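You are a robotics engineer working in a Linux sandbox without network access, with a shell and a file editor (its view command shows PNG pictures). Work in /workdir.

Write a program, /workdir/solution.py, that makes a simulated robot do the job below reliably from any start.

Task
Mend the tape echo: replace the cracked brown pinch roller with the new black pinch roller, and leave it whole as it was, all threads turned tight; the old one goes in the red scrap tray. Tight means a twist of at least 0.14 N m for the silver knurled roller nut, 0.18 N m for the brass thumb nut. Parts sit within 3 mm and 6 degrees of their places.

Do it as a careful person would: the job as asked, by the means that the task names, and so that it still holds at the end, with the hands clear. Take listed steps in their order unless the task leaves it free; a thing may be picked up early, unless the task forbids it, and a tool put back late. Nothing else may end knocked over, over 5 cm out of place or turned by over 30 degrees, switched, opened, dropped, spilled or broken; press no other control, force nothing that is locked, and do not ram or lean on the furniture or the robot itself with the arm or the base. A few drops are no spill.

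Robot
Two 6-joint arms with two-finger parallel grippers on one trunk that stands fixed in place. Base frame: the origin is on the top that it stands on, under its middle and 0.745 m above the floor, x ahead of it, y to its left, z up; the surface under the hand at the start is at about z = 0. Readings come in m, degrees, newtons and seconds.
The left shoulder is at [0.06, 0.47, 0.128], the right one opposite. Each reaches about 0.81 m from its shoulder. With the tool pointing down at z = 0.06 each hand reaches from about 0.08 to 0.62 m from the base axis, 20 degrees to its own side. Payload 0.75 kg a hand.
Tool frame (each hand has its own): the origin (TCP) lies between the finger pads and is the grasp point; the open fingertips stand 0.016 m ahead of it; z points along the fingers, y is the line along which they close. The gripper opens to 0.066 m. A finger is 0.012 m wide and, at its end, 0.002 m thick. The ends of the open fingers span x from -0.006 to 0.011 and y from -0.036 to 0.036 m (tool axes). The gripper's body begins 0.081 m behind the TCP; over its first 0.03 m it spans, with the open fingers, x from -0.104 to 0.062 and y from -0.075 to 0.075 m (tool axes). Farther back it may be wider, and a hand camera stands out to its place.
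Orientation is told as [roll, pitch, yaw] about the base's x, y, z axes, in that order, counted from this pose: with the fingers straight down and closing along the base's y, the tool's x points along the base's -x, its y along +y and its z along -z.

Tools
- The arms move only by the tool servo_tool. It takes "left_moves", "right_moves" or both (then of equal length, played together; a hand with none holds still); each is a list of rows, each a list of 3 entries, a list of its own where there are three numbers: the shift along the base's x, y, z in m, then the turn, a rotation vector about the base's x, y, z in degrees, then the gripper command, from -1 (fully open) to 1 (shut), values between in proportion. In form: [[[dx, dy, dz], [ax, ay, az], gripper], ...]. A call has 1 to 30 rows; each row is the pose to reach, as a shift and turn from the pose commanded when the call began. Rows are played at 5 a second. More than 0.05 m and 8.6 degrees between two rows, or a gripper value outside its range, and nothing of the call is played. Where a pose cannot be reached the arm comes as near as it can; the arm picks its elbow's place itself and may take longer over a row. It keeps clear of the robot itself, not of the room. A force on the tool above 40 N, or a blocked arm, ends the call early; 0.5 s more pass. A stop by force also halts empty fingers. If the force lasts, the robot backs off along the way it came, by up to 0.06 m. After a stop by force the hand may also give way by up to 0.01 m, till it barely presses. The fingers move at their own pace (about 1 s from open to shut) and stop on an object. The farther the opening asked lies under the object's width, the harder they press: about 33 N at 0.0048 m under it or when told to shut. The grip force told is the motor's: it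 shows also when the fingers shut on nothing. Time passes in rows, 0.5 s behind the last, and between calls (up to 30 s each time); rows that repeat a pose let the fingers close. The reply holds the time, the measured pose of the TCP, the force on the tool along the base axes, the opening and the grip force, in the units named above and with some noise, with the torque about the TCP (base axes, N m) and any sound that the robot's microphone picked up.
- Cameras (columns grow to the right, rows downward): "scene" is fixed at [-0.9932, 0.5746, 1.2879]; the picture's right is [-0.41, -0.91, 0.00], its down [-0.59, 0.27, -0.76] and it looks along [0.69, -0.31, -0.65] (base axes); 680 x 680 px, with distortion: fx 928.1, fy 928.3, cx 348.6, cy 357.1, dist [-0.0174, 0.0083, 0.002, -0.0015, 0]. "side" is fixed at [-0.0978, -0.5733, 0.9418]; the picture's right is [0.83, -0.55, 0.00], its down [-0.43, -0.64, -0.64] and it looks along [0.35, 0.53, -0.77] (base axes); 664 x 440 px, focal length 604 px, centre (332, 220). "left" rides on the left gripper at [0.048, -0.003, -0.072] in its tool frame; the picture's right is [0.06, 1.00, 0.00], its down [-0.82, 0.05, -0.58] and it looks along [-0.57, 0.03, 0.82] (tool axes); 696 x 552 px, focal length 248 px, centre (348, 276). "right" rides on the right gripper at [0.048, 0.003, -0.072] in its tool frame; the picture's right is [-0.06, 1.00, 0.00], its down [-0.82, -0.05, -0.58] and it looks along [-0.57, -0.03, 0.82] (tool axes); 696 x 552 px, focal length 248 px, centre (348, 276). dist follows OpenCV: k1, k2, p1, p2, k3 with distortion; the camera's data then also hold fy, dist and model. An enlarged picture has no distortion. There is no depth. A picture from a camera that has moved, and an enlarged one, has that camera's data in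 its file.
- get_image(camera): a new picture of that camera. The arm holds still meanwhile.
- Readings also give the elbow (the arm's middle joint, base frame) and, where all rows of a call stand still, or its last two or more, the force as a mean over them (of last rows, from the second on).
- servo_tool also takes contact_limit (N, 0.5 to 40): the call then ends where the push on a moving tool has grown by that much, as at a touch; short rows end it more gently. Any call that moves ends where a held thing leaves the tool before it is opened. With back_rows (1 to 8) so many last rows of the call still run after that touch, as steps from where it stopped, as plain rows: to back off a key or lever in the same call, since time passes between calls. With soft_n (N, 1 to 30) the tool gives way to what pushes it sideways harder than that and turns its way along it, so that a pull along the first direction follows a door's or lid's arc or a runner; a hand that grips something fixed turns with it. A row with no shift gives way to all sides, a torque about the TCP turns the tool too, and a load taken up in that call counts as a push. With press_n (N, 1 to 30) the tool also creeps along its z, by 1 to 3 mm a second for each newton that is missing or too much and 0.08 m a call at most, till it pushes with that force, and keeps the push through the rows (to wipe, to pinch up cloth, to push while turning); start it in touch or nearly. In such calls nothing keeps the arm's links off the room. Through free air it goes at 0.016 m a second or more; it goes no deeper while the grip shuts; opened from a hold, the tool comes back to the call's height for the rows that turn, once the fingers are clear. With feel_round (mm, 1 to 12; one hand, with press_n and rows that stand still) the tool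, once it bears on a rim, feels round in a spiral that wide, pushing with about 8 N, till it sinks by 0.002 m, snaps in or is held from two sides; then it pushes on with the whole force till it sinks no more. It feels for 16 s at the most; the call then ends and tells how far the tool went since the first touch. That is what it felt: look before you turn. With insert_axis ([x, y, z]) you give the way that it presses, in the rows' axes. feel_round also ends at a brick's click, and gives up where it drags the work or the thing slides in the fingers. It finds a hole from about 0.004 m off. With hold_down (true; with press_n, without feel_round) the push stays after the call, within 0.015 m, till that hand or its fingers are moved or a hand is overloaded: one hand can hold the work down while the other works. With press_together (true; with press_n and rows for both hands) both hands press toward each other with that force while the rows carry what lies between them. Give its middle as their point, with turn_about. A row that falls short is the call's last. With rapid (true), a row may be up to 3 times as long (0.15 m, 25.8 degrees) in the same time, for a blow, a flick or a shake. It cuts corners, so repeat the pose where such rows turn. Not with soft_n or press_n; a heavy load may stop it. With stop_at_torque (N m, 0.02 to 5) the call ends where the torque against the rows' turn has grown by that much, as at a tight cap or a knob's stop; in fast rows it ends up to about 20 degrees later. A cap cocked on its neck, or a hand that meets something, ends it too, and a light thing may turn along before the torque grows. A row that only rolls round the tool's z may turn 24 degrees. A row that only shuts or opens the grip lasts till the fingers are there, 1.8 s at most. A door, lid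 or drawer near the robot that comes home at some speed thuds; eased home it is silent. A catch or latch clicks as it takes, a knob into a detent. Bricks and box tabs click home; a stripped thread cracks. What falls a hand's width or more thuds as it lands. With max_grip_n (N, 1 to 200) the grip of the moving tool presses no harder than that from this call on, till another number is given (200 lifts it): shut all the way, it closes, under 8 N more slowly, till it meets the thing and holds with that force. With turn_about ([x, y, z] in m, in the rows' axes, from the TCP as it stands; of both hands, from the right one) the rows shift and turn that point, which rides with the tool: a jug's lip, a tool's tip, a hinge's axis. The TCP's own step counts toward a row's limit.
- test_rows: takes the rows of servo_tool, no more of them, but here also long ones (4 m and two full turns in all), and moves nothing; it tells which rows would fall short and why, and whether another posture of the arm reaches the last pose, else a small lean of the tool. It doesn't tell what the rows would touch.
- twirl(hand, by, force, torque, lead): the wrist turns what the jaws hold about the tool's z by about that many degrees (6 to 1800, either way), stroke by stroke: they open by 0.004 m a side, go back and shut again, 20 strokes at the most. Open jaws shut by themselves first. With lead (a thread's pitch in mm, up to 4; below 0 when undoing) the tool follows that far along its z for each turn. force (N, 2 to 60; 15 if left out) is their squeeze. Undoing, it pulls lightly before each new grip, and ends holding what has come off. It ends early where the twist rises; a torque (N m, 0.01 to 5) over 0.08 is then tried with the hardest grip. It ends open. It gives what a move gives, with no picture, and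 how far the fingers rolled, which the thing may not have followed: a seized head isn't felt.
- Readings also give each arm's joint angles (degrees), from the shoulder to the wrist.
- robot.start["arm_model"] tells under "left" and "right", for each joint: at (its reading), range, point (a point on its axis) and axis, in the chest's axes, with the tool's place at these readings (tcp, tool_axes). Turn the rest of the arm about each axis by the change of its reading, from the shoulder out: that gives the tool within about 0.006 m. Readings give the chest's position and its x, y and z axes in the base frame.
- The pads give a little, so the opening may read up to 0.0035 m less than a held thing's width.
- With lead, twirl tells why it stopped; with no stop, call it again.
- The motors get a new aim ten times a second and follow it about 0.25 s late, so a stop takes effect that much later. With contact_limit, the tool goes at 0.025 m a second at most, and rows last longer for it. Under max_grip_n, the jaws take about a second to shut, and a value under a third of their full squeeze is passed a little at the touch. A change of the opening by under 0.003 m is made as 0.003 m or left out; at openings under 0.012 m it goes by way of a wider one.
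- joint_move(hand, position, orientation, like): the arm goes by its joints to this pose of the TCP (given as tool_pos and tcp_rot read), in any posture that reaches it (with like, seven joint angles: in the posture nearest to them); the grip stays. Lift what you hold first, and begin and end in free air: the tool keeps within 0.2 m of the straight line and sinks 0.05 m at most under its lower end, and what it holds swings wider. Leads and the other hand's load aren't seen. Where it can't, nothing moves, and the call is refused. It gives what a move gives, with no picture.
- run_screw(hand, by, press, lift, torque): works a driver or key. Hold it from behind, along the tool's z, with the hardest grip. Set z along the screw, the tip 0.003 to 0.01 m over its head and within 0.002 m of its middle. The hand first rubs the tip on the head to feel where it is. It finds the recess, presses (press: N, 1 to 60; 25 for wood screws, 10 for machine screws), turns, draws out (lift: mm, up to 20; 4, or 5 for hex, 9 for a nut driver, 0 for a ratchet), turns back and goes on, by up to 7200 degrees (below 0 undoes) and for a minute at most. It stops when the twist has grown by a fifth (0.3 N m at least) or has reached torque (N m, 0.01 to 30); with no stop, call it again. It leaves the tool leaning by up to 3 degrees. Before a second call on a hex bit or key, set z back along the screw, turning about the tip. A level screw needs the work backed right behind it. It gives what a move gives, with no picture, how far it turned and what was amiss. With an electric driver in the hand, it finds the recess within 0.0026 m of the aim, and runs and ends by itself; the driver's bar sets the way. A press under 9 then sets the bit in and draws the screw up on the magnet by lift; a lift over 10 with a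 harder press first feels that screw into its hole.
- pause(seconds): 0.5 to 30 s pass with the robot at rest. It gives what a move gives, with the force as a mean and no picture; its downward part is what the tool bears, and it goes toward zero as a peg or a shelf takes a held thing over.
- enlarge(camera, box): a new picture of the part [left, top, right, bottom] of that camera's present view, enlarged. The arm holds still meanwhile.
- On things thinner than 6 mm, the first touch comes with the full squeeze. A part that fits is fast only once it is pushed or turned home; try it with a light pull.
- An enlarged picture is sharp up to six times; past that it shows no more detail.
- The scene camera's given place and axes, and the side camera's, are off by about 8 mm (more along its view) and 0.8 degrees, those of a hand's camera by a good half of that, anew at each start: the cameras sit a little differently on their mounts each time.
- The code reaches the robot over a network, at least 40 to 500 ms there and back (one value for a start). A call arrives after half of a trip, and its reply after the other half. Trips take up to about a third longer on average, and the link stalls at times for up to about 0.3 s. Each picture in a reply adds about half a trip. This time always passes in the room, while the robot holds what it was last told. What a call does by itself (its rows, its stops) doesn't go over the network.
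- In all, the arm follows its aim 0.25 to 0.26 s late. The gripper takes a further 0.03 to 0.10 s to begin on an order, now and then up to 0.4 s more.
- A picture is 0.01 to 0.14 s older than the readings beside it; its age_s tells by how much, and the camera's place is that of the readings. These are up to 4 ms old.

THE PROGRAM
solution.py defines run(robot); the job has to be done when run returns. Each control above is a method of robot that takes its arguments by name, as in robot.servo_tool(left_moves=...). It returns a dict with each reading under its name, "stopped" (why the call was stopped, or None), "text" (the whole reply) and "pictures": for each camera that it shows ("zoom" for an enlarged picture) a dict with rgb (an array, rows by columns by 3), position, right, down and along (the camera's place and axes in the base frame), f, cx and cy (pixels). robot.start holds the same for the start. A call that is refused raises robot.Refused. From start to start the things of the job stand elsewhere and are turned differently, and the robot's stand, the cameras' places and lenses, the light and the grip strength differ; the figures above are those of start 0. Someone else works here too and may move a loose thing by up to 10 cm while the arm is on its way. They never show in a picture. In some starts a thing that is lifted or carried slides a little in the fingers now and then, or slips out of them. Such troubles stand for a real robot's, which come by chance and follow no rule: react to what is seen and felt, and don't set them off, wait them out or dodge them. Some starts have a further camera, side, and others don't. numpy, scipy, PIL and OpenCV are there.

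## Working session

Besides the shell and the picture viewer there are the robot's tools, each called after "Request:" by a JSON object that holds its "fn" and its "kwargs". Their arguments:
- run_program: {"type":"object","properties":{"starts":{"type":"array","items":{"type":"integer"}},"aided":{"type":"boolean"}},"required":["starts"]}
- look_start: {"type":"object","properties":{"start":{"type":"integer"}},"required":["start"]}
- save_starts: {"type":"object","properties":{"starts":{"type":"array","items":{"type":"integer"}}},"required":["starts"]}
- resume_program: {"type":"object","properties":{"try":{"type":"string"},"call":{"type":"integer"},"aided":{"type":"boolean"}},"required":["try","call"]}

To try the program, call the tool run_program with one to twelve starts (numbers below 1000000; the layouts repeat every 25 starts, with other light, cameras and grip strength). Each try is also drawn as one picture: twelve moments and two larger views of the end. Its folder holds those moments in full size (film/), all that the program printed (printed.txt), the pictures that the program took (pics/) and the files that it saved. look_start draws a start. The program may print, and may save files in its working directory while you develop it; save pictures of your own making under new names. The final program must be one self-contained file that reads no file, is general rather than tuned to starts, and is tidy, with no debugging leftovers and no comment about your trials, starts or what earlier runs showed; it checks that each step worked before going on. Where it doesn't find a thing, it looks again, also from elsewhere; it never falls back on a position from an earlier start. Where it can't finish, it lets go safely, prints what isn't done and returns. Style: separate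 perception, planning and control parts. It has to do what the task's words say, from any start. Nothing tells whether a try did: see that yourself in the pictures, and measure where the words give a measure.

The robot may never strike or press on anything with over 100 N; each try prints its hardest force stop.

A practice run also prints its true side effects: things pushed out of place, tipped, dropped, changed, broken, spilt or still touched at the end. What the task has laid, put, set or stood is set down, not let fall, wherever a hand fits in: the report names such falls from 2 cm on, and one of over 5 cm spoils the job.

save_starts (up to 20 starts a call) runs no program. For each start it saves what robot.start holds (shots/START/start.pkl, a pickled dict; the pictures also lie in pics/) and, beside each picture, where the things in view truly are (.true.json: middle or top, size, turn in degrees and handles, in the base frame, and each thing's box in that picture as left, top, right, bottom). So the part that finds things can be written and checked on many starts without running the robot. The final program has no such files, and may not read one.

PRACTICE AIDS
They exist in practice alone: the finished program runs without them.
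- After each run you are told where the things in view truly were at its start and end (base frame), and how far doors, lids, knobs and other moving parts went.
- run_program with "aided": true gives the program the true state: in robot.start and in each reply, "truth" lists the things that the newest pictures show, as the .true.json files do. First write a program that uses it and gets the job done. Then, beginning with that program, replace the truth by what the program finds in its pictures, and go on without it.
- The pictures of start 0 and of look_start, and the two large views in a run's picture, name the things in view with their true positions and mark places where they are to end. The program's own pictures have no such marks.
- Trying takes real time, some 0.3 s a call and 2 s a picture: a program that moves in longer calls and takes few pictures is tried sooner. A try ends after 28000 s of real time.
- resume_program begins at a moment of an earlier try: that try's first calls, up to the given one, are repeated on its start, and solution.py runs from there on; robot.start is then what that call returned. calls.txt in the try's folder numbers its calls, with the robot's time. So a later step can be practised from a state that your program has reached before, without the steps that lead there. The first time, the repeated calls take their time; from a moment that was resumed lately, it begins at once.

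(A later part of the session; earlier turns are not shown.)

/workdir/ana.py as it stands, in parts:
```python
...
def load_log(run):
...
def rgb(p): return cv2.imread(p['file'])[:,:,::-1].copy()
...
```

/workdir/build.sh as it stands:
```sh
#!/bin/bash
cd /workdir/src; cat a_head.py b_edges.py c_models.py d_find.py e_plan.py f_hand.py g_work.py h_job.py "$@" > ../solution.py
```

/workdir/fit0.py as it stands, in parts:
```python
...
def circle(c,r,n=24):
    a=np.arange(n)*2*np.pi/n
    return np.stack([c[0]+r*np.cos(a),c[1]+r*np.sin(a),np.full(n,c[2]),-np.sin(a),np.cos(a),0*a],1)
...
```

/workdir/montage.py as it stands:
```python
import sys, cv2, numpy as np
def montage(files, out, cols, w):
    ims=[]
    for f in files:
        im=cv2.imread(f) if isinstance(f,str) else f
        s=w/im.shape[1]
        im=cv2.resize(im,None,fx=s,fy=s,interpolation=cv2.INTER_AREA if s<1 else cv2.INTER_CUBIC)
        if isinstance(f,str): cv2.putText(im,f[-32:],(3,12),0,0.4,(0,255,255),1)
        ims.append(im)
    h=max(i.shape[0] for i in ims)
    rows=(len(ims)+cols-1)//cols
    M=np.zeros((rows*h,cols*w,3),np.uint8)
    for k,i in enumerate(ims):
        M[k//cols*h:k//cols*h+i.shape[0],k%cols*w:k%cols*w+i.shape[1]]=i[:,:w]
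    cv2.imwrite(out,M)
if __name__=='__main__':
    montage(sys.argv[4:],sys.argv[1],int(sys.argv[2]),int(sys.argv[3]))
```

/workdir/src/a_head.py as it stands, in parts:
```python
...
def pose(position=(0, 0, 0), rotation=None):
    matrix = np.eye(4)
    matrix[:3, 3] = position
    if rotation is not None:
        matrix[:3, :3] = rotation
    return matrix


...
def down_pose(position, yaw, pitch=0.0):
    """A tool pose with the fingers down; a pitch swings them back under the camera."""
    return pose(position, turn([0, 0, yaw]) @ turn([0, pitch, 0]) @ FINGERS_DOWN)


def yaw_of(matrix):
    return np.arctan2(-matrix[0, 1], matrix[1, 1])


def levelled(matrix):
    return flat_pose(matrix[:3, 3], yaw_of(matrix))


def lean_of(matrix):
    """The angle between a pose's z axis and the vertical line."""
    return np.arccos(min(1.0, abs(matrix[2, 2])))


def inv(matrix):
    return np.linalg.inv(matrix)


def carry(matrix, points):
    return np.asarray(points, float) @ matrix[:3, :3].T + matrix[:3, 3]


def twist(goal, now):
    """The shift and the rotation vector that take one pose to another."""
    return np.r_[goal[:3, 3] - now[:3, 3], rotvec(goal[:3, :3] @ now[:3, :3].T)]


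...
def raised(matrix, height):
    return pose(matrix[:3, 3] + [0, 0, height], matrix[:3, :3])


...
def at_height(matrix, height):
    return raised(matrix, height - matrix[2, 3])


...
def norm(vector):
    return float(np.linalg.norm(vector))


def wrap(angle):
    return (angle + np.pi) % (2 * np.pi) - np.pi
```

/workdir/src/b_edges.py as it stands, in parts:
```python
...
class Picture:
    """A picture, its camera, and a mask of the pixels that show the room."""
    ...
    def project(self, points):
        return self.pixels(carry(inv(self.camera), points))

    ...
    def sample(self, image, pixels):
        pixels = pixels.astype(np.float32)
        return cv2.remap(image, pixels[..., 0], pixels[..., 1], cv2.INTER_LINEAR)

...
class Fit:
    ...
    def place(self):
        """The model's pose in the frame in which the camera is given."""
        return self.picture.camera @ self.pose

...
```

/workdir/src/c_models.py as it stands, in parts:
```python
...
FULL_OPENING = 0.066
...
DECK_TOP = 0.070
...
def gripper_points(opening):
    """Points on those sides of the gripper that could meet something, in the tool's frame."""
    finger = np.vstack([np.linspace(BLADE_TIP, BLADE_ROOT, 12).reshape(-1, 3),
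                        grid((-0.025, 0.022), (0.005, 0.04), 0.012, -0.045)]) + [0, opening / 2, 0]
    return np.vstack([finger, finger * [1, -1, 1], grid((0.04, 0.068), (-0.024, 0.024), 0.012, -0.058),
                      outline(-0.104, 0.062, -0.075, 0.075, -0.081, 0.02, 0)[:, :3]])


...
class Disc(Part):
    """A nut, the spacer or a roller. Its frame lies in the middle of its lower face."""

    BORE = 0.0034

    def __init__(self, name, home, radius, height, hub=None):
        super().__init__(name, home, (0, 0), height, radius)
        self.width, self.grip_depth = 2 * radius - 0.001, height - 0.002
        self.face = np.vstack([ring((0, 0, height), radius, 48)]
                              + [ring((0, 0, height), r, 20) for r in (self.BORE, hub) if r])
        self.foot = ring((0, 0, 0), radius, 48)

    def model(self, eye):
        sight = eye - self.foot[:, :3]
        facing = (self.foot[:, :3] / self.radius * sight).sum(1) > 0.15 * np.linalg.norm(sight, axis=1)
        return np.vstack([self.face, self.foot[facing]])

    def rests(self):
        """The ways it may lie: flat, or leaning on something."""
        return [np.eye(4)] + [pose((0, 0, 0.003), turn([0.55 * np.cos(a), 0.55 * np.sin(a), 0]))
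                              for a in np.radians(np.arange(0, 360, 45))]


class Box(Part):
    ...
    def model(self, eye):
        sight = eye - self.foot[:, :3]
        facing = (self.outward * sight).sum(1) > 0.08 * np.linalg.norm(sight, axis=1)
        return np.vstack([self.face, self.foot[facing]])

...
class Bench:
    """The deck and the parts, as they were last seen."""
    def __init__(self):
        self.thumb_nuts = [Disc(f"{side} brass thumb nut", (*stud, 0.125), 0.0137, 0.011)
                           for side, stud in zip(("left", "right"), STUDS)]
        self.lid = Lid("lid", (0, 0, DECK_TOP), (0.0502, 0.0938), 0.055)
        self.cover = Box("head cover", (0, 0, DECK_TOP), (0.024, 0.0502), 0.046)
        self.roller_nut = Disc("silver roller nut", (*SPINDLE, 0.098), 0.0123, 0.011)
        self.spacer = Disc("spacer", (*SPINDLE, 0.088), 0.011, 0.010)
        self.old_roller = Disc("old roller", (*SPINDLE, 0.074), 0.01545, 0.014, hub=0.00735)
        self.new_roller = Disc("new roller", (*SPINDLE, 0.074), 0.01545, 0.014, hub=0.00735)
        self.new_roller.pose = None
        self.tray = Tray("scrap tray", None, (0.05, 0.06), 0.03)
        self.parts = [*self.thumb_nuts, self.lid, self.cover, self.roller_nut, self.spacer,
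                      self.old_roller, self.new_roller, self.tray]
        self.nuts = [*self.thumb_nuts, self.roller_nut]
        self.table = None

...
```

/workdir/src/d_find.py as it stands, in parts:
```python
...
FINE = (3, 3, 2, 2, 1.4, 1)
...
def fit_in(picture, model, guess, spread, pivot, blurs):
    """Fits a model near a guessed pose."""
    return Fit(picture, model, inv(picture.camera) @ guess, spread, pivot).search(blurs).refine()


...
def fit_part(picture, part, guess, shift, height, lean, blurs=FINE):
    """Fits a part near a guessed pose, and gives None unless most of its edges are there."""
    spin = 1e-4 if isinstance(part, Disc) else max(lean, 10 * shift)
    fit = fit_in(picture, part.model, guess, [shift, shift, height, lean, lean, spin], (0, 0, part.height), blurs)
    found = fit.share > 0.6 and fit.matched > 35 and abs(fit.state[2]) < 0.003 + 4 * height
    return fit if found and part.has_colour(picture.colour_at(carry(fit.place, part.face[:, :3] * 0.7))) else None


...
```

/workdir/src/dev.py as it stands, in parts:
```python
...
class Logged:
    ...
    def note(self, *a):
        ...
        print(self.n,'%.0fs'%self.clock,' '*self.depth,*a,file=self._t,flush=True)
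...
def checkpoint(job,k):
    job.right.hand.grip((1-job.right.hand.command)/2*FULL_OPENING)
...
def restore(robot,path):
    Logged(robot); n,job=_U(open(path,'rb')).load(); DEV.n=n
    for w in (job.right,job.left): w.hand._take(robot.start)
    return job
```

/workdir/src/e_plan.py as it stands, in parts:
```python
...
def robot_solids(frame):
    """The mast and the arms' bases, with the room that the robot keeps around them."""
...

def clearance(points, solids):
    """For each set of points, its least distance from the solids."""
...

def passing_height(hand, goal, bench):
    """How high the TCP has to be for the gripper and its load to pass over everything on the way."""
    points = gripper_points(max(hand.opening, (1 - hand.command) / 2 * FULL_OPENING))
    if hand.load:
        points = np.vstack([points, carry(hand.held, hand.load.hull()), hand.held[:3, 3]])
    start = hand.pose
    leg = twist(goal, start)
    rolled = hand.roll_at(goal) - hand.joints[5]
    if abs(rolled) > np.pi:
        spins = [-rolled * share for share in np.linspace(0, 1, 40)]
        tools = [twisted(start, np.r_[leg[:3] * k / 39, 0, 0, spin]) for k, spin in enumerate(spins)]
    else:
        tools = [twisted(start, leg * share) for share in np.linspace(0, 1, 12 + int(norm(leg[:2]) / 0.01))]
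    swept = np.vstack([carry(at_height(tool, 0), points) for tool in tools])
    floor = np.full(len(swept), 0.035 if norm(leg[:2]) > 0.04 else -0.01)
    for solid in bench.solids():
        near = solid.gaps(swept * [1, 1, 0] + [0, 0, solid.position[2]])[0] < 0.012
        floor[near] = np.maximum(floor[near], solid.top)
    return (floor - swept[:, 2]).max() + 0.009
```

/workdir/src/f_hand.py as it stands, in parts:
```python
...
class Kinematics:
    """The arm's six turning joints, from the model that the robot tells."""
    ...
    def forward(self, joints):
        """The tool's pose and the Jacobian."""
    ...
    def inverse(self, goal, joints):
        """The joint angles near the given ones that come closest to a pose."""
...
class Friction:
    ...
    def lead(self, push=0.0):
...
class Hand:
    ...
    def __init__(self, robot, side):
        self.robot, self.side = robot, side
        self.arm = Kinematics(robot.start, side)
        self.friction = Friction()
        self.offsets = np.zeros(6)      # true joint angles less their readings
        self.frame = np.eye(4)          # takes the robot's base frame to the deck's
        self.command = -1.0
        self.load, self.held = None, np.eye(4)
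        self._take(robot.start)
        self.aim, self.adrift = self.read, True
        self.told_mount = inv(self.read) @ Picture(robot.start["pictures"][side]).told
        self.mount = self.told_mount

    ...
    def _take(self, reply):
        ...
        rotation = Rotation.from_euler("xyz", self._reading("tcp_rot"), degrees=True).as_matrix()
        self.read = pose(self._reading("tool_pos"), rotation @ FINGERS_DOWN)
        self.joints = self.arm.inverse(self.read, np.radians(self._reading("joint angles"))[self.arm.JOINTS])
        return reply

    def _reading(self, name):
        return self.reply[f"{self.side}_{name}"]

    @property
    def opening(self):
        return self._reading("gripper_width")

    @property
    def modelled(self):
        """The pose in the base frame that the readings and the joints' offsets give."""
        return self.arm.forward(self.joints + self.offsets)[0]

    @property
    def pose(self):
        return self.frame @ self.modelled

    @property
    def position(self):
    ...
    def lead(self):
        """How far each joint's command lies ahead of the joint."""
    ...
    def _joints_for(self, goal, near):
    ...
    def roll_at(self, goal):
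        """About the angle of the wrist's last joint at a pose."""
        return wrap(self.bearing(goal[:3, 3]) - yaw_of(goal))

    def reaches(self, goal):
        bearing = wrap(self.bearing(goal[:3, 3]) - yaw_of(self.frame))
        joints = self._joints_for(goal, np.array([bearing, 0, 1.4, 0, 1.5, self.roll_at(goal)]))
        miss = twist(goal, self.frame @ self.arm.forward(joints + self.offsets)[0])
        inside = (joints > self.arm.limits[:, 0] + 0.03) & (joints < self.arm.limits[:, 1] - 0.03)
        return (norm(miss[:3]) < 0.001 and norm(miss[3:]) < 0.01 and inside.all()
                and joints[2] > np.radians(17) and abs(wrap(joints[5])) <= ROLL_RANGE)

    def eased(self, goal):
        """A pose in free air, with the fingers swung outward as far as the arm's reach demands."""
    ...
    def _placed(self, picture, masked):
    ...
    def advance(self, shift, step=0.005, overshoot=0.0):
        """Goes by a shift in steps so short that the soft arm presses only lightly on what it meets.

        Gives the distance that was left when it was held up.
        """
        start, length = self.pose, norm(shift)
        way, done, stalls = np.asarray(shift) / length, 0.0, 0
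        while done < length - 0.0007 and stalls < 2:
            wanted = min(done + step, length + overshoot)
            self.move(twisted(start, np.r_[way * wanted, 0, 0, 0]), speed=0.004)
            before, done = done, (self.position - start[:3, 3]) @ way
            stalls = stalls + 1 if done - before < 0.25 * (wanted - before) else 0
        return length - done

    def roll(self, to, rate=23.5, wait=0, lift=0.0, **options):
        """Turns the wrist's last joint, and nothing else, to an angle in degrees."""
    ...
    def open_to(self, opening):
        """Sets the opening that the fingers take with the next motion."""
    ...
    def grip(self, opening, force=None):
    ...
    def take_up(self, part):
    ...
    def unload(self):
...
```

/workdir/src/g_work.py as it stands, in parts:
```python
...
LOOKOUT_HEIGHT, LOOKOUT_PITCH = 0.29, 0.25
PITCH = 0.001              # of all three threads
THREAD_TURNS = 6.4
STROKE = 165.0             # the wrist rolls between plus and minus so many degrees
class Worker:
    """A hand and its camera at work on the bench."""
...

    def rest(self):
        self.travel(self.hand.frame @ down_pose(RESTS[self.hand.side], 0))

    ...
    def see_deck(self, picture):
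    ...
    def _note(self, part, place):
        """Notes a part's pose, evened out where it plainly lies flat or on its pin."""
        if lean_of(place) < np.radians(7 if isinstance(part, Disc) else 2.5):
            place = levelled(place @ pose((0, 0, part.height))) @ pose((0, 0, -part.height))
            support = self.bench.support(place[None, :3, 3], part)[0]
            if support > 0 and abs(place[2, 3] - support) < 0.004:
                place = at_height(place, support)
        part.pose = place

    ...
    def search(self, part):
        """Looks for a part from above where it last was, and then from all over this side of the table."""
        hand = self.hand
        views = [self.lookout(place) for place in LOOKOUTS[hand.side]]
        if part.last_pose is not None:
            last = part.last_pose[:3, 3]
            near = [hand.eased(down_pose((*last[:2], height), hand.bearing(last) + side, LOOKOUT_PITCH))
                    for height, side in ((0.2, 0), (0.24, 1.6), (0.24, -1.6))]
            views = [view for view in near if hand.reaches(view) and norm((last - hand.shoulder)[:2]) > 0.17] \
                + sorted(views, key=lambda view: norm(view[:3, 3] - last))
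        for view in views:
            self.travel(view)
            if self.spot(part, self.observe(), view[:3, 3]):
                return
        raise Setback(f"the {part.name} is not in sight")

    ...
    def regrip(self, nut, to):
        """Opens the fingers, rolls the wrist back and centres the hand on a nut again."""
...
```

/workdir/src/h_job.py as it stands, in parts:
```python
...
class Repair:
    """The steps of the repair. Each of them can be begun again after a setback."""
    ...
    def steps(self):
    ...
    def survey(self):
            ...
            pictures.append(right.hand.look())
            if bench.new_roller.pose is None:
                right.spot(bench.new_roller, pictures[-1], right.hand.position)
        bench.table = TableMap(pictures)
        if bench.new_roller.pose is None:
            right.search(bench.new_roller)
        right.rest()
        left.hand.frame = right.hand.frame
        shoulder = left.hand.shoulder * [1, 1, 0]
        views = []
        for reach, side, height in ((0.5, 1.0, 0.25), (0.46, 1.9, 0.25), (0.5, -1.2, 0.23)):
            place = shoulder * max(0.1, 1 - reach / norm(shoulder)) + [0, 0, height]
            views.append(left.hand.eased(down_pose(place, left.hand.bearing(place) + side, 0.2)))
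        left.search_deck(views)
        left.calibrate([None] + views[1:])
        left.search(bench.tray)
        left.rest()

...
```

View /workdir/m.png

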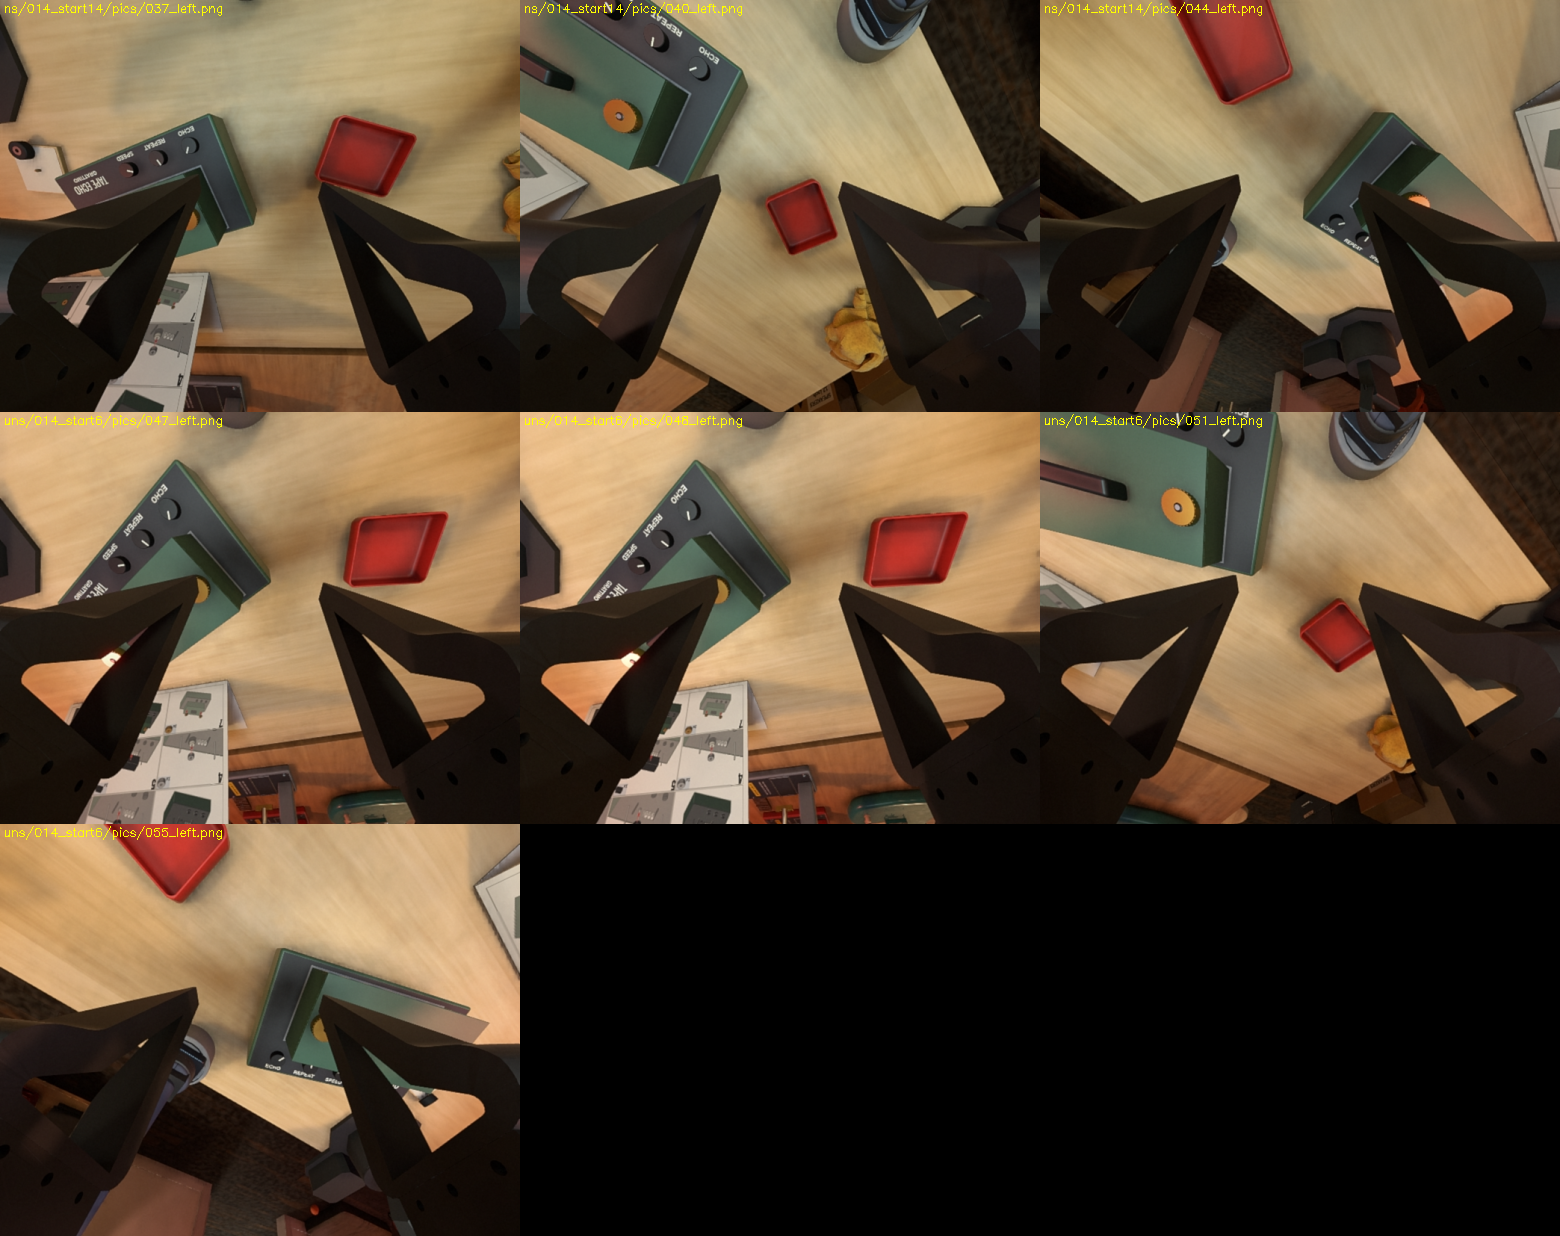

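```bash
cd /workdir && cat > rep.py <<'EOF'
"""offline replay: current sources + a run's checkpoints and pictures"""
from ana import *
import sys, time
__name__='rep'
exec(''.join(open('src/'+f).read() for f in ['a_head.py','b_edges.py','c_models.py','d_find.py','e_plan.py','f_hand.py','g_work.py','h_job.py']))
class U(pickle.Unpickler):
    def persistent_load(s,i): return None if i=='robot' else globals()[i]
def ck(run,k): return U(open(f'{run}/ck{k}.pkl','rb')).load()
_logs={}
def log_of(run):
    if run not in _logs: _logs[run]={n:(name,kw,r) for n,name,kw,r in load_log(run)}
    return _logs[run]
def picture_at(run,n,hand,masked=True):
    L=log_of(run); k=n
    while k in L and hand.side+'_tool_pos' not in L[k][2]: k-=1
    if k not in L: k=0
    hand._take(L[k][2])
    c,p=list(L[n][2]['pictures'].items())[0]
    pic=Picture(dict(p,rgb=rgb(p)))
    if c!='zoom':
        hand.read=pic.told@inv(hand.told_mount); hand.joints=hand.arm.inverse(hand.read,hand.joints)
    return hand._placed(pic,masked)
def mm(tw): return np.round(np.r_[tw[:3]*1000,np.degrees(tw[3:])],1)
def crop(pic,point,half,scale,pts=None):
    c=np.round(pic.project(point)).astype(int)
    M=np.array([[scale,0,-(c[0]-half-.5)*scale-.5],[0,scale,-(c[1]-half-.5)*scale-.5]],float)
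    im=cv2.warpAffine(pic.rgb[:,:,::-1].copy(),M,(2*half*scale,2*half*scale),flags=cv2.INTER_CUBIC)
    if pts is not None:
        for q in pic.project(pts)@M[:,:2].T+M[:,2]: cv2.circle(im,tuple(np.round(q).astype(int)),1,(0,255,0),-1)
    return im
EOF
cat > t30.py <<'EOF'
from rep import *
from montage import montage
run='runs/014_start6'
cases=[(54,1,'n0',(0,.076,.125)),(108,1,'n0',(-.0837,-.0593,.07)),(115,2,'n1',(0,-.076,.125)),(174,2,'n1',(-.082,-.11,.07)),
 (237,5,'s',(0,-.0242,.098)),(297,5,'s',(.041,.028,.07)),(303,6,'sp',(0,-.0242,.088)),(324,6,'sp',(.041,-.074,.07)),(331,7,'o',(0,-.0242,.074)),(350,7,'o',(.032,.113,.07))]
ims=[]
for n,k,key,pos in cases:
    _,job=ck(run,k); b=job.bench; w=job.right
    part={'n0':b.thumb_nuts[0],'n1':b.thumb_nuts[1],'s':b.roller_nut,'sp':b.spacer,'o':b.old_roller}[key]
    part.pose=pose(pos)
    pic=picture_at(run,n,w.hand); ok=w.see_deck(pic)
    f=fit_part(pic,part,pose(pos),.003,.0001,.001)
    if f is None: f=fit_in(pic,part.model,pose(pos),[.003,.003,.0001,.001,.001,1e-4],(0,0,part.height),FINE)
    print(n,part.name,ok,mm(f.state),f.share)
    ims.append(crop(pic,f.place[:3,3]+[0,0,part.height/2],45,4,carry(f.place,part.model(carry(inv(f.place),pic.camera[:3,3]))[:,:3])))
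montage(ims,'m.png',4,360)
EOF
python3 t30.py
```

```text
54 left brass thumb nut True [0.4 0.9 0.  0.  0.  0. ] 0.7654320987654321
108 left brass thumb nut True [ 0.8 -0.2  0.   0.  -0.   0. ] 0.8076923076923077
115 right brass thumb nut True [-0.1 -0.3  0.  -0.   0.  -0. ] 0.6419753086419753
174 right brass thumb nut True [ 0.3  0.6  0.   0.  -0.   0. ] 0.8974358974358975
237 silver roller nut True [ 0.4  0.9  0.  -0.   0.   0. ] 0.7530864197530864
297 silver roller nut True [-0.4  1.   0.   0.   0.   0. ] 0.7307692307692307
303 spacer True [-0.2  0.   0.   0.  -0.   0. ] 0.7654320987654321
324 spacer True [ 0.2 -0.3  0.   0.  -0.   0. ] 1.0
331 old roller True [ 0.1 -0.1  0.  -0.   0.  -0. ] 0.6666666666666666
350 old roller True [ 1.2  0.9  0.  -0.   0.  -0. ] 0.7083333333333334
```

View /workdir/m.png

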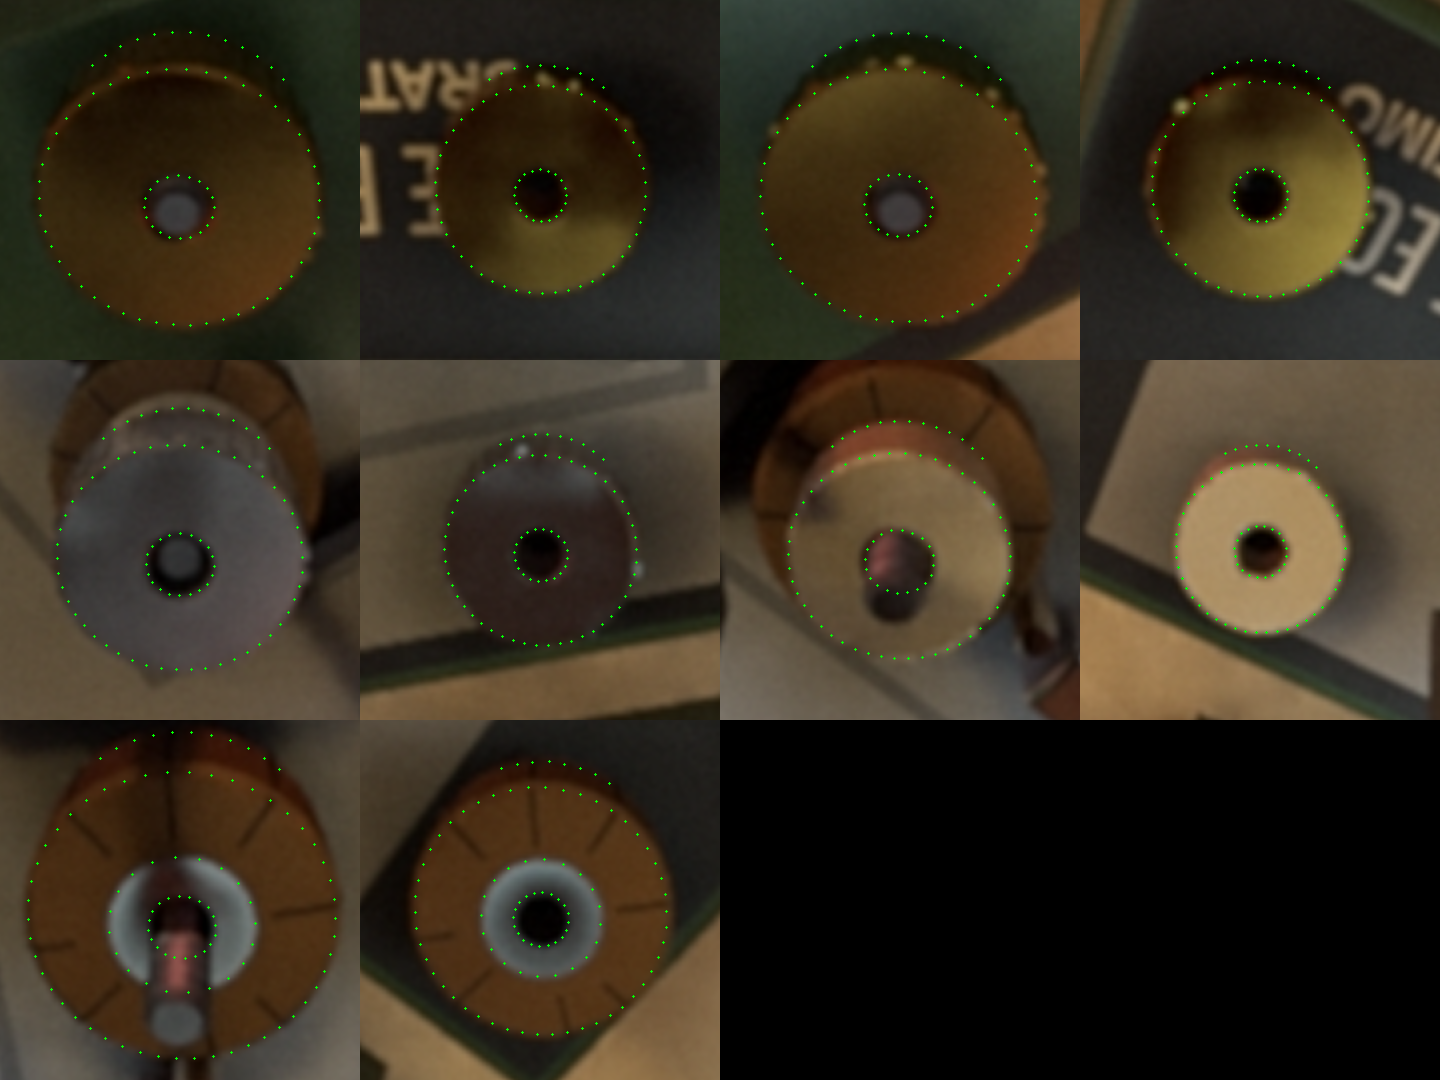

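```bash
cd /workdir && cat > t31.py <<'EOF'
from rep import *
from montage import montage
run='runs/014_start6'
cases=[(50,1,'n0',(0,.076,.125)),(54,1,'n0',(0,.076,.125)),(108,1,'n0',(-.0837,-.0593,.07)),(112,2,'n1',(0,-.076,.125)),(115,2,'n1',(0,-.076,.125)),(174,2,'n1',(-.082,-.11,.07)),
 (233,5,'s',(0,-.0242,.098)),(237,5,'s',(0,-.0242,.098)),(297,5,'s',(.041,.028,.07)),(300,6,'sp',(0,-.0242,.088)),(303,6,'sp',(0,-.0242,.088)),(324,6,'sp',(.041,-.074,.07)),(327,7,'o',(0,-.0242,.074)),(331,7,'o',(0,-.0242,.074)),(350,7,'o',(.032,.113,.07))]
ims=[]
for n,k,key,pos in cases:
    _,job=ck(run,k); b=job.bench; w=job.right
    part={'n0':b.thumb_nuts[0],'n1':b.thumb_nuts[1],'s':b.roller_nut,'sp':b.spacer,'o':b.old_roller}[key]
    part.pose=pose(pos)
    pic=picture_at(run,n,w.hand); ok=w.see_deck(pic)
    f=fit_in(pic,part.model,pose(pos),[.003,.003,.0001,.001,.001,1e-4],(0,0,part.height),FINE)
    c=f.place[:3,3]+[0,0,part.height]
    eye=pic.camera[:3,3]-c; a0=np.arctan2(eye[1],eye[0])
    def radii(r0,angs,span):
        rs=r0+np.arange(-span,span,.00005)
        d=np.stack([np.cos(angs),np.sin(angs),0*angs],1)
        P=c+rs[None,:,None]*d[:,None]
        v=pic.sample(pic.image,pic.project(P)); v=cv2.GaussianBlur(v,(9,1),2)
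        g=np.linalg.norm(v[:,4:]-v[:,:-4],axis=2); j=g.argmax(1)
        return rs[2:-2][j],d,g.max(1)
    def circ(r0,angs,span):
        r,d,g=radii(r0,angs,span)
        s=least_squares(lambda x:(r-x[0]-d[:,:2]@x[1:])/.00015,[r0,0,0],loss='cauchy',x_scale=1e-3).x
        return np.round(s*1000,2)
    print(n,part.name,'pos',np.round(c[:2]*1000,1),'outer',circ(part.radius,a0+np.radians(np.arange(70,291,4)),.0012),'bore',circ(.0034,np.radians(np.arange(0,360,10)),.001), 'hub %s'%circ(.00735,np.radians(np.arange(0,360,10)),.001) if key=='o' else '')
EOF
python3 t31.py
```

```text
50 left brass thumb nut pos [-0.3 76.5] outer [14.17  0.53  0.38] bore [ 2.98 -0.17  0.43] 
54 left brass thumb nut pos [ 0.4 76.9] outer [13.84 -0.12 -0.18] bore [3.08 0.34 0.31] 
108 left brass thumb nut pos [-82.9 -59.5] outer [13.87 -0.13  0.15] bore [ 3.32 -0.05 -0.13] 
112 right brass thumb nut pos [  0.2 -76.3] outer [14.11  0.18 -0.48] bore [3.02 0.11 0.35] 
115 right brass thumb nut pos [ -0.1 -76.3] outer [14.17  0.28 -0.3 ] bore [3.2  0.25 0.37] 
174 right brass thumb nut pos [ -81.7 -109.4] outer [14.18 -0.13 -0.45] bore [ 3.29  0.11 -0.12] 
233 silver roller nut pos [  0.6 -24.1] outer [12.57  0.3   0.17] bore [ 3.27 -0.01  0.19] 
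237 silver roller nut pos [  0.4 -23.3] outer [12.75 -0.06  0.11] bore [ 3.43 -0.03  0.13] 
297 silver roller nut pos [40.6 29. ] outer [12.05  0.46 -0.38] bore [ 2.97 -0.2  -0.16] 
300 spacer pos [ -0.1 -24.2] outer [11.15  0.02 -0.07] bore [3.8  0.36 0.08] 
303 spacer pos [ -0.2 -24.2] outer [11.09 -0.01 -0.07] bore [ 3.22 -0.25  0.22] 
324 spacer pos [ 41.2 -74.3] outer [11.02  0.08  0.02] bore [ 3.13 -0.1   0.09] 
327 old roller pos [  0.2 -24.4] outer [15.93 -0.2  -0.28] bore [3.72 0.25 0.36] hub [ 7.59 -0.12  0.16]
331 old roller pos [  0.1 -24.3] outer [15.86 -0.1  -0.5 ] bore [ 3.27  0.16 -0.12] hub [ 7.47 -0.01  0.04]
350 old roller pos [ 33.2 113.9] outer [16.05 -0.38 -0.09] bore [ 3.15 -0.05  0.17] hub [7.53 0.04 0.24]
```

```bash
cd /workdir && python3 - <<'EOF'
import re
def sub(f,a,b,cnt=1):
    s=open('src/'+f).read(); assert s.count(a)>=1,(f,a); open('src/'+f,'w').write(s.replace(a,b) if cnt==0 else s.replace(a,b,cnt))
sub('c_models.py','BORE = 0.0034','BORE = 0.00325')
sub('c_models.py','2 * radius - 0.001,','2 * radius - 0.0017,')
sub('c_models.py','0.0137, 0.011','0.014, 0.011')
sub('c_models.py','0.0123, 0.011','0.0125, 0.011')
sub('c_models.py','0.01545, 0.014, hub=0.00735','0.016, 0.014, hub=0.0075',0)
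sub('e_plan.py','def passing_height(','''def plan_view(hand, target, height, side):
    """A pose from which the camera, so high above a point, sees it clear of the fingers; or None.

    side is the angle by which the hand is turned out of the arm's plane.
    """
    bearing = hand.bearing(target)
    upright = down_pose((0, 0, 0), bearing + side)[:3, :3]
    clear = upright @ [-0.15, 0, 1]
    for short in sorted(np.arange(-0.2, 0.3, 0.02), key=abs):
        sight = np.array([short * np.cos(bearing), short * np.sin(bearing), -height])
        rotation = Rotation.align_vectors([sight], [clear])[0].as_matrix() @ upright
        view = pose(target - sight - rotation @ hand.mount[:3, 3], rotation)
        body = carry(view, gripper_points(FULL_OPENING))
        if hand.reaches(view) and clearance(body[None], robot_solids(hand.frame))[0] > 0.01:
            return view
    return None


def passing_height(''')
sub('g_work.py','''            near = [hand.eased(down_pose((*last[:2], height), hand.bearing(last) + side, LOOKOUT_PITCH))
                    for height, side in ((0.2, 0), (0.24, 1.6), (0.24, -1.6))]
            views = [view for view in near if hand.reaches(view) and norm((last - hand.shoulder)[:2]) > 0.17] \\
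                + sorted(views, key=lambda view: norm(view[:3, 3] - last))
''','''            views = self.views_of(last * [1, 1, 0], 0.3) + sorted(views, key=lambda view: norm(view[:3, 3] - last))
''')
sub('g_work.py','''    def rest(self):''','''    def views_of(self, point, height):
        views = [plan_view(self.hand, np.array(point, float), height, side) for side in (0, 1.6, -1.6)]
        return [view for view in views if view is not None]

    def rest(self):''')
sub('g_work.py','''        if lean_of(place) < np.radians(7 if''','''        if isinstance(part, Tray):
            standing = at_height(levelled(place), 0)
            self.hand.frame, place = standing @ inv(place) @ self.hand.frame, standing
        elif lean_of(place) < np.radians(7 if''')
sub('h_job.py','''        shoulder = left.hand.shoulder * [1, 1, 0]
        views = []
        for reach, side, height in ((0.5, 1.0, 0.25), (0.46, 1.9, 0.25), (0.5, -1.2, 0.23)):
            place = shoulder * max(0.1, 1 - reach / norm(shoulder)) + [0, 0, height]
            views.append(left.hand.eased(down_pose(place, left.hand.bearing(place) + side, 0.2)))
''','''        views = left.views_of((-0.02, 0.02, DECK_TOP), 0.26)
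''')
sub('f_hand.py','while done < length - 0.0007 and stalls < 2:','while done < length - 0.0007 and stalls < (2 if length - done > 0.0015 else 1):')
sub('dev.py','''    for w in (job.right,job.left): w.hand._take(robot.start)
''','''    for w in (job.right,job.left): w.hand._take(robot.start)
    for a,b in zip(job.bench.parts,Bench().parts): a.__dict__.update({k:v for k,v in b.__dict__.items() if k not in ('pose','last_pose')})
''')
EOF
cat > src/x1.py <<'EOF'

def screw_down(self, nut):
    hand=self.hand; hand.unload(); turns=0
    for k in range(10):
        q0=hand.joints[5]; share=(np.radians(STROKE)-q0)/2/np.pi
        hand.open_to(0)
        if k: hand.grip(0,20)
        stop=hand.roll(STROKE,rate=23.5 if turns<4.5 else 12,lift=-PITCH*share,stop_at_torque=.1)
        turns+=(hand.joints[5]-q0)/2/np.pi
        DEV.note('turns',turns)
        nut.pose=raised(nut.home,PITCH*max(0,THREAD_TURNS-turns))
        if stop and turns>4:
            for j in range(14):
                if abs(hand._reading('moment')[2])>.36: break
                hand.roll(np.degrees(hand.joints[5]+hand.lead[5])+2)
            break
        self.regrip(nut,-STROKE)
    hand.take_up(nut)
Worker.screw_down=screw_down
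def run(robot):
    first=0
    if RESUME and robot.start['clock']>0: job=restore(robot,'/workdir/runs/%s/ck%d.pkl'%RESUME); first=RESUME[1]
    else: job=Repair(Logged(robot))
    for k,(name,step) in list(enumerate(job.steps()))[first:]:
        DEV.note('=====',k,name)
        try: step()
        except Exception as e:
            DEV.note(_tb.format_exc()); print('failed',name,repr(e)[:200]); return
        checkpoint(job,k+1)
EOF
echo "RESUME=('014_start6',7)" > src/res.py
cat > t32.py <<'EOF'
from rep import *
_,job=ck('runs/014_start6',1)
h=job.left.hand
for v in job.left.views_of((-0.02,0.02,DECK_TOP),.26): print(np.round(v[:3,3],3),np.degrees(lean_of(v)),np.degrees(h.roll_at(v)), carry(inv(h.frame),v[:3,3]))
for v in job.right.views_of(job.bench.new_roller.position*[1,1,0],.3): print(np.round(v[:3,3],3),np.degrees(lean_of(v)),np.degrees(h.roll_at(v)), carry(inv(h.frame),v[:3,3]))
EOF
python3 t32.py; ./build.sh dev.py res.py x1.py; grep -n "restore" -B2 -A3 old/src_013/*.py | head -40
```

```text
[-0.005  0.089  0.275] 19.769990156058196 0.22926189228213825 [ 0.2055 -0.0722  0.2752]
[0.028 0.086 0.253] 22.64039849281766 -86.51972221523454 [ 0.236  -0.0621  0.2527]
[-0.097 -0.27   0.226] 8.530765609948139 -87.72158907843253 [ 0.2708 -0.437   0.2278]
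[-0.112 -0.226  0.226] 8.530765609948139 179.11606534626932 [ 0.2393 -0.4033  0.2282]
[-0.127 -0.286  0.226] 9.219033199774398 2.6979180556384064 [ 0.2508 -0.4647  0.2293]
old/src_013/x1.py-38-    _pickle.dump((h.__dict__|{'arm':h.arm.__dict__,'friction':h.friction.__dict__},{k:v for k,v in S.__dict__.items() if k not in('hand','model')}),open('ck_%s.pkl'%name,'wb')); h.robot=r
old/src_013/x1.py-39-    print('checkpoint',name,'call',DEV.n)
old/src_013/x1.py:40:def restore(robot,path,n):
old/src_013/x1.py-41-    global S
old/src_013/x1.py-42-    robot=Logged(robot); robot.n=n
old/src_013/x1.py-43-    hd,sd=_pickle.load(open(path,'rb'))
```

```bash
cd /workdir && cat > t32.py <<'EOF'
from rep import *
_,job=ck('runs/014_start6',1)
hand=job.left.hand
print(np.degrees(hand.arm.limits))
target=np.array((-0.02,0.02,DECK_TOP));height=.26;side=-1.6
bearing = hand.bearing(target)
upright = down_pose((0, 0, 0), bearing + side)[:3, :3]
clear = upright @ [-0.15, 0, 1]
for short in np.arange(0.08, 0.3, 0.04):
    sight = np.array([short * np.cos(bearing), short * np.sin(bearing), -height])
    rotation = Rotation.align_vectors([sight], [clear])[0].as_matrix() @ upright
    view = pose(target - sight - rotation @ hand.mount[:3, 3], rotation)
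    body = carry(view, gripper_points(FULL_OPENING))
    b = wrap(hand.bearing(view[:3, 3]) - yaw_of(hand.frame))
    j=hand._joints_for(view, np.array([b, 0, 1.4, 0, 1.5, hand.roll_at(view)]))
    print(short,hand.reaches(view),clearance(body[None], robot_solids(hand.frame))[0],np.degrees(j), mm(twist(view, hand.frame @ hand.arm.forward(j + hand.offsets)[0])))
EOF
python3 t32.py
```

```text
[[-175.  175.]
 [-104.   70.]
 [   2.  178.]
 [-175.  175.]
 [-105.  126.]
 [ -inf   inf]]
0.08 False 0.012909974170092174 [ 81.5486  47.9315  10.4726  -5.4807 104.4099 273.9806] [-0.9 -3.5  2.2 -0.  -0.1  0. ]
0.12 True -0.010171378344427315 [ 82.2764  22.7411  56.5923  -6.5837  76.4384 279.8838] [-0. -0.  0.  0. -0.  0.]
0.15999999999999998 True -0.013091561018100977 [ 83.1538  10.679   75.7989  -8.8653  63.0577 284.2992] [-0. -0.  0.  0. -0.  0.]
0.19999999999999998 True -0.011112719431064198 [ 84.2266   0.8503  89.9182 -11.9139  53.5376 289.0034] [-0. -0.  0.  0. -0. -0.]
0.24 True -0.008984796667645296 [ 85.5687  -8.0174 101.3171 -15.6852  46.7995 294.1759] [ 0. -0.  0.  0.  0. -0.]
0.27999999999999997 True -0.001807626588742936 [ 87.302  -16.4602 110.8631 -20.056   42.4956 299.7781] [-0.  0. -0. -0. -0.  0.]
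```

```bash
cd /workdir && cat > ed.py <<'EOF'
def sub(f,a,b,cnt=1):
    s=open('/workdir/src/'+f).read(); assert s.count(a)>=1,(f,a)
    assert cnt==0 or s.count(a)==1,(f,a,'many')
    open('/workdir/src/'+f,'w').write(s.replace(a,b))
EOF
python3 - <<'EOF'
from ed import sub
sub('f_hand.py','''        self.arm = Kinematics(robot.start, side)
''','''        self.arm = Kinematics(robot.start, side)
''')
sub('f_hand.py','''        return wrap(self.bearing(goal[:3, 3]) - yaw_of(goal))
''','''        return self.sense * wrap(self.bearing(goal[:3, 3]) - yaw_of(goal))
''')
sub('f_hand.py','''        bearing = wrap(self.bearing(goal[:3, 3]) - yaw_of(self.frame))
        joints''','''        bearing = self.sense * wrap(self.bearing(goal[:3, 3]) - yaw_of(self.frame))
        joints''')
sub('f_hand.py','''    @property
    def lead(self):''','''    @property
    def sense(self):
        """The left arm mirrors the right one."""
        return 1 if self.side == "right" else -1

    @property
    def lead(self):''')
sub('e_plan.py','spins = [-rolled * share','spins = [-hand.sense * rolled * share')
sub('dev.py','''    for w in (job.right,job.left): w.hand._take(robot.start)
''','''    for w in (job.right,job.left): w.hand._take(robot.start)
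''')
EOF
python3 t32.py | tail -2; ./build.sh dev.py res.py x1.py; grep -n "clock" runs/014_start6/calls.txt | head -2; sed -n '320,328p' runs/014_start6/calls.txt | cut -c1-150
```

```text
0.24 True -0.008984796667645296 [ -94.3115 -103.3009  101.353   163.3662  124.857   -93.637 ] [  1.1  18.4 -23.2   8.5  -0.1   0.4]
0.27999999999999997 True -0.001807626588742936 [ -90.1664 -103.0804  115.2424 -171.244   124.857  -453.8313] [ 88.8 -20.2 -52.9  17.3  -3.4  30.3]
320 657.1 s servo_tool
321 658.9 s servo_tool
322 660.0 s servo_tool
323 662.2 s servo_tool
324 662.5 s get_image
325 663.9 s servo_tool
326 667.4 s servo_tool
327 667.6 s get_image
328 670.1 s servo_tool
```

Request:
{"fn": "resume_program", "kwargs": {"try": "014_start6", "call": 325}}

```text
start 6: the program ran to its end; ended at 779 s after 67 calls; force stops 0; side effects: none; picture: runs/015_start6/film.png
truly, at the start (base frame, m): tape echo deck middle [0.205, -0.172, 0.069], turned -67.0 degrees; new black pinch roller middle [0.21, -0.451, 0.015], turned 107.0 degrees; green deck lid middle [0.227, -0.163, 0.109], turned -67.0 degrees; brass thumb nut middle [0.197, -0.093, 0.13], turned -67.0 degrees; brass thumb nut middle [0.257, -0.233, 0.131], turned -67.0 degrees; echo scrap top [0.245, 0.169, 0.004], turned -101.0 degrees; yellow tour t-shirt middle [0.356, 0.486, 0.031], its own corners (two of the hem, then the upper outer ends) [[0.368, 0.454, 0.009], [0.375, 0.48, 0.001], [0.443, 0.544, 0.001], [0.257, 0.459, 0.002]], the middle of its top edge [0.34, 0.53, 0.002], 21% lying open; tape echo leaflet middle [0.539, -0.385, 0.133], turned -93.0 degrees; spare part board middle [0.244, -0.403, 0.009], turned -92.0 degrees; red scrap tray middle [0.245, 0.169, 0.015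], turned -101.0 degrees
truly, at the end (base frame, m): tape echo deck middle [0.205, -0.172, 0.069], turned -67.0 degrees; new black pinch roller middle [0.21, -0.451, 0.015], turned 107.0 degrees; white spacer collar middle [0.293, -0.214, 0.075], turned -84.0 degrees; green deck lid middle [0.357, -0.072, 0.039], turned -67.0 degrees; silver knurled roller nut middle [0.253, -0.121, 0.076], turned 165.0 degrees; black head cover middle [0.357, -0.373, 0.023], turned -87.0 degrees; brass thumb nut middle [0.174, -0.249, 0.076], turned 176.0 degrees; brass thumb nut middle [0.195, -0.294, 0.076], turned -162.0 degrees; cracked brown pinch roller middle [0.247, 0.171, 0.011], turned -99.0 degrees; echo scrap top [0.245, 0.168, 0.004], turned -101.0 degrees; spare part board middle [0.244, -0.403, 0.009], turned -92.0 degrees; yellow tour t-shirt middle [0.356, 0.486, 0.031], its own corners (two of the hem, then the upper outer ends) [[0.368, 0.454, 0.009], [0.375, 0.48, 0.001], [0.443, 0.544, 0.001], [0.257, 0.459, 0.002]], the middle of its top edge [0.34, 0.53, 0.002], 21% lying open; tape echo leaflet middle [0.539, -0.385, 0.133], turned -93.0 degrees; red scrap tray middle [0.245, 0.168, 0.015], turned -101.0 degrees
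failed fit the new roller Setback('the fingers met something at the new roller')
```

```bash
cd /workdir && cut -c1-170 runs/015_start6/trace.txt | sed -n '22,200p'; ls runs/015_start6/pics | tail -8
```

```text
344 697s   fit_in deck [-0.3 0.2 0.5 -0.3 -0.0 -0.0] m82 s0.87 d0.3
348 705s   advance 4 of 11.5 left 0.8 r (30.1 114.0 86.2 y45 l0.7) F[0, 2, 8] Mz-0.03 w29.7 g23
349 706s   grip r (28.2 116.1 86.5 y45 l1.2) F[-1, 1, 4] Mz-0.06 w44.4 g0
351 708s   fit_in deck [0.2 0.2 -0.7 0.3 -0.1 -0.0] m160 s1.00 d0.3
351 708s   fit_in old roller [-0.8 0.6 -0.1 0.0 -1.0 0.0] m87 s0.92 d0.4
351 708s   _note old roller (28.9 114.1 70.0 y45 l0.0)
353 715s  travel 2 (-44.3 -289.8 298.9 y-23 l0.1) miss 2.3
353 715s  >reach_for old roller
354 719s   travel 1 (28.9 114.1 138.0 y-90 l0.0) miss 3.2
355 719s   fit_in deck [-2.6 -1.9 5.3 0.8 -1.6 -0.4] m295 s0.88 d0.4
355 719s   fit_in old roller [-0.0 -0.4 0.2 -0.3 1.1 0.0] m90 s0.92 d0.4
355 719s   _note old roller (29.2 113.8 70.0 y45 l0.0)
358 725s   settle 3 [0.7 0.4 1.4 0.3 0.3 0.1]
359 725s   fit_in deck [-0.3 -0.4 0.5 -0.1 0.0 0.0] m266 s0.83 d0.3
359 725s   fit_in old roller [-0.1 -0.1 -0.2 -0.9 1.0 -0.0] m89 s0.90 d0.3
359 725s   _note old roller (29.2 113.6 70.0 y45 l0.0)
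364 734s   settle 5 [0.3 1.3 0.6 0.5 0.6 0.2]
366 737s   advance 2 of 16.5 left -1.3 l (29.1 113.8 86.7 y-90 l0.8) F[0, 0, 0] Mz0.01 w44.1 g0
367 738s  grip l (29.5 113.7 86.6 y-90 l0.9) F[2, -3, 4] Mz0.01 w30.4 g22
369 743s  travel 2 (146.9 302.2 119.8 y-81 l0.0) miss 1.0
370 743s  fit_in old roller [-0.5 -1.0 -2.0 1.1 -0.9 0.0] m75 s0.87 d0.3
370 743s  see_load held (-1.1 0.0 18.6 y-0 l0.0)
370 743s  fit_in scrap tray [3.9 -2.7 0.5 -1.6 0.0 0.9] m66 s0.92 d0.4
370 743s  _note scrap tray (148.1 297.0 0.0 y-34 l0.0)
370 743s  >put (148.1 297.0 4.0 y-34 l0.0)
371 747s   travel 1 (147.9 298.1 42.6 y-79 l0.0) miss 2.2
372 747s   fit_in old roller [-0.1 0.0 0.2 -0.5 1.8 -0.0] m70 s0.82 d0.3
372 747s   see_load held (-1.1 0.0 18.4 y-0 l0.0)
373 749s   settle 1 [-1.4 0.2 0.6 -0.1 -0.1 -0.0]
374 749s   fit_in old roller [-0.1 -0.0 0.3 -0.6 2.4 0.0] m74 s0.87 d0.3
374 749s   see_load held (-0.9 0.0 18.1 y-0 l0.0)
378 756s   advance 4 of 19.6 left 12.7 l (149.0 295.8 26.8 y-79 l0.6) F[-3, 2, 4] Mz0.00 w30.4 g22
379 757s   grip l (149.1 295.7 26.9 y-79 l0.6) F[-2, 2, 2] Mz-0.01 w44.4 g0
381 760s   fit_in old roller [-1.7 -0.7 0.2 2.3 -1.3 0.0] m96 s1.00 d0.5
381 760s   _note old roller (148.2 296.4 8.9 y-78 l0.0)
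382 763s  travel 1 (254.8 515.4 302.5 y-24 l3.7) miss 0.9
383 764s  grip r (-47.3 -289.3 303.1 y-23 l0.9) F[0, 0, 0] Mz0.02 w44.4 g0
383 764s  CHECKPOINT 8
383 764s  ===== 8 fit the new roller
383 764s  >reach_for new roller
384 767s   travel 1 (-120.2 -289.7 74.9 y-0 l30.8) miss 1.3
385 767s   fit_in new roller [-0.8 -2.0 -10.0 0.9 -0.4 -0.0] m79 s0.90 d0.5
385 767s   _note new roller (-124.5 -251.1 6.5 y0 l33.8)
387 771s   settle 2 [0.3 0.3 -1.4 -0.1 -0.0 -0.4]
388 771s   fit_in new roller [0.3 -0.2 0.9 0.3 0.7 0.0] m77 s0.88 d0.3
388 771s   _note new roller (-124.6 -251.7 7.2 y0 l33.9)
392 779s   advance 4 of 18.6 left 4.4 r (-120.7 -264.1 26.7 y-0 l31.3) F[-3, -10, 20] Mz-0.15 w43.7 g0
392 779s  Traceback (most recent call last):
  File "solution.py", line 1626, in run
    try: step()
         ~~~~^^
  File "solution.py", line 1509, in fit
    self.take(right, part)
    ~~~~~~~~~^^^^^^^^^^^^^
  File "solution.py", line 1485, in take
    worker.pick(part)
    ~~~~~~~~~~~^^^^^^
  File "solution.py", line 1341, in pick
    self.reach_for(part)
    ~~~~~~~~~~~~~~^^^^^^
  File "solution.py", line 1565, in g
    try: r=f(*a,**k)
           ~^^^^^^^^
  File "solution.py", line 1330, in reach_for
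    raise Setback(f"the fingers met something at the {part.name}")
<run_path>.Setback: the fingers met something at the new roller

424_left.json
424_left.png
431_left.json
431_left.png
435_right.json
435_right.png
438_right.json
438_right.png
```

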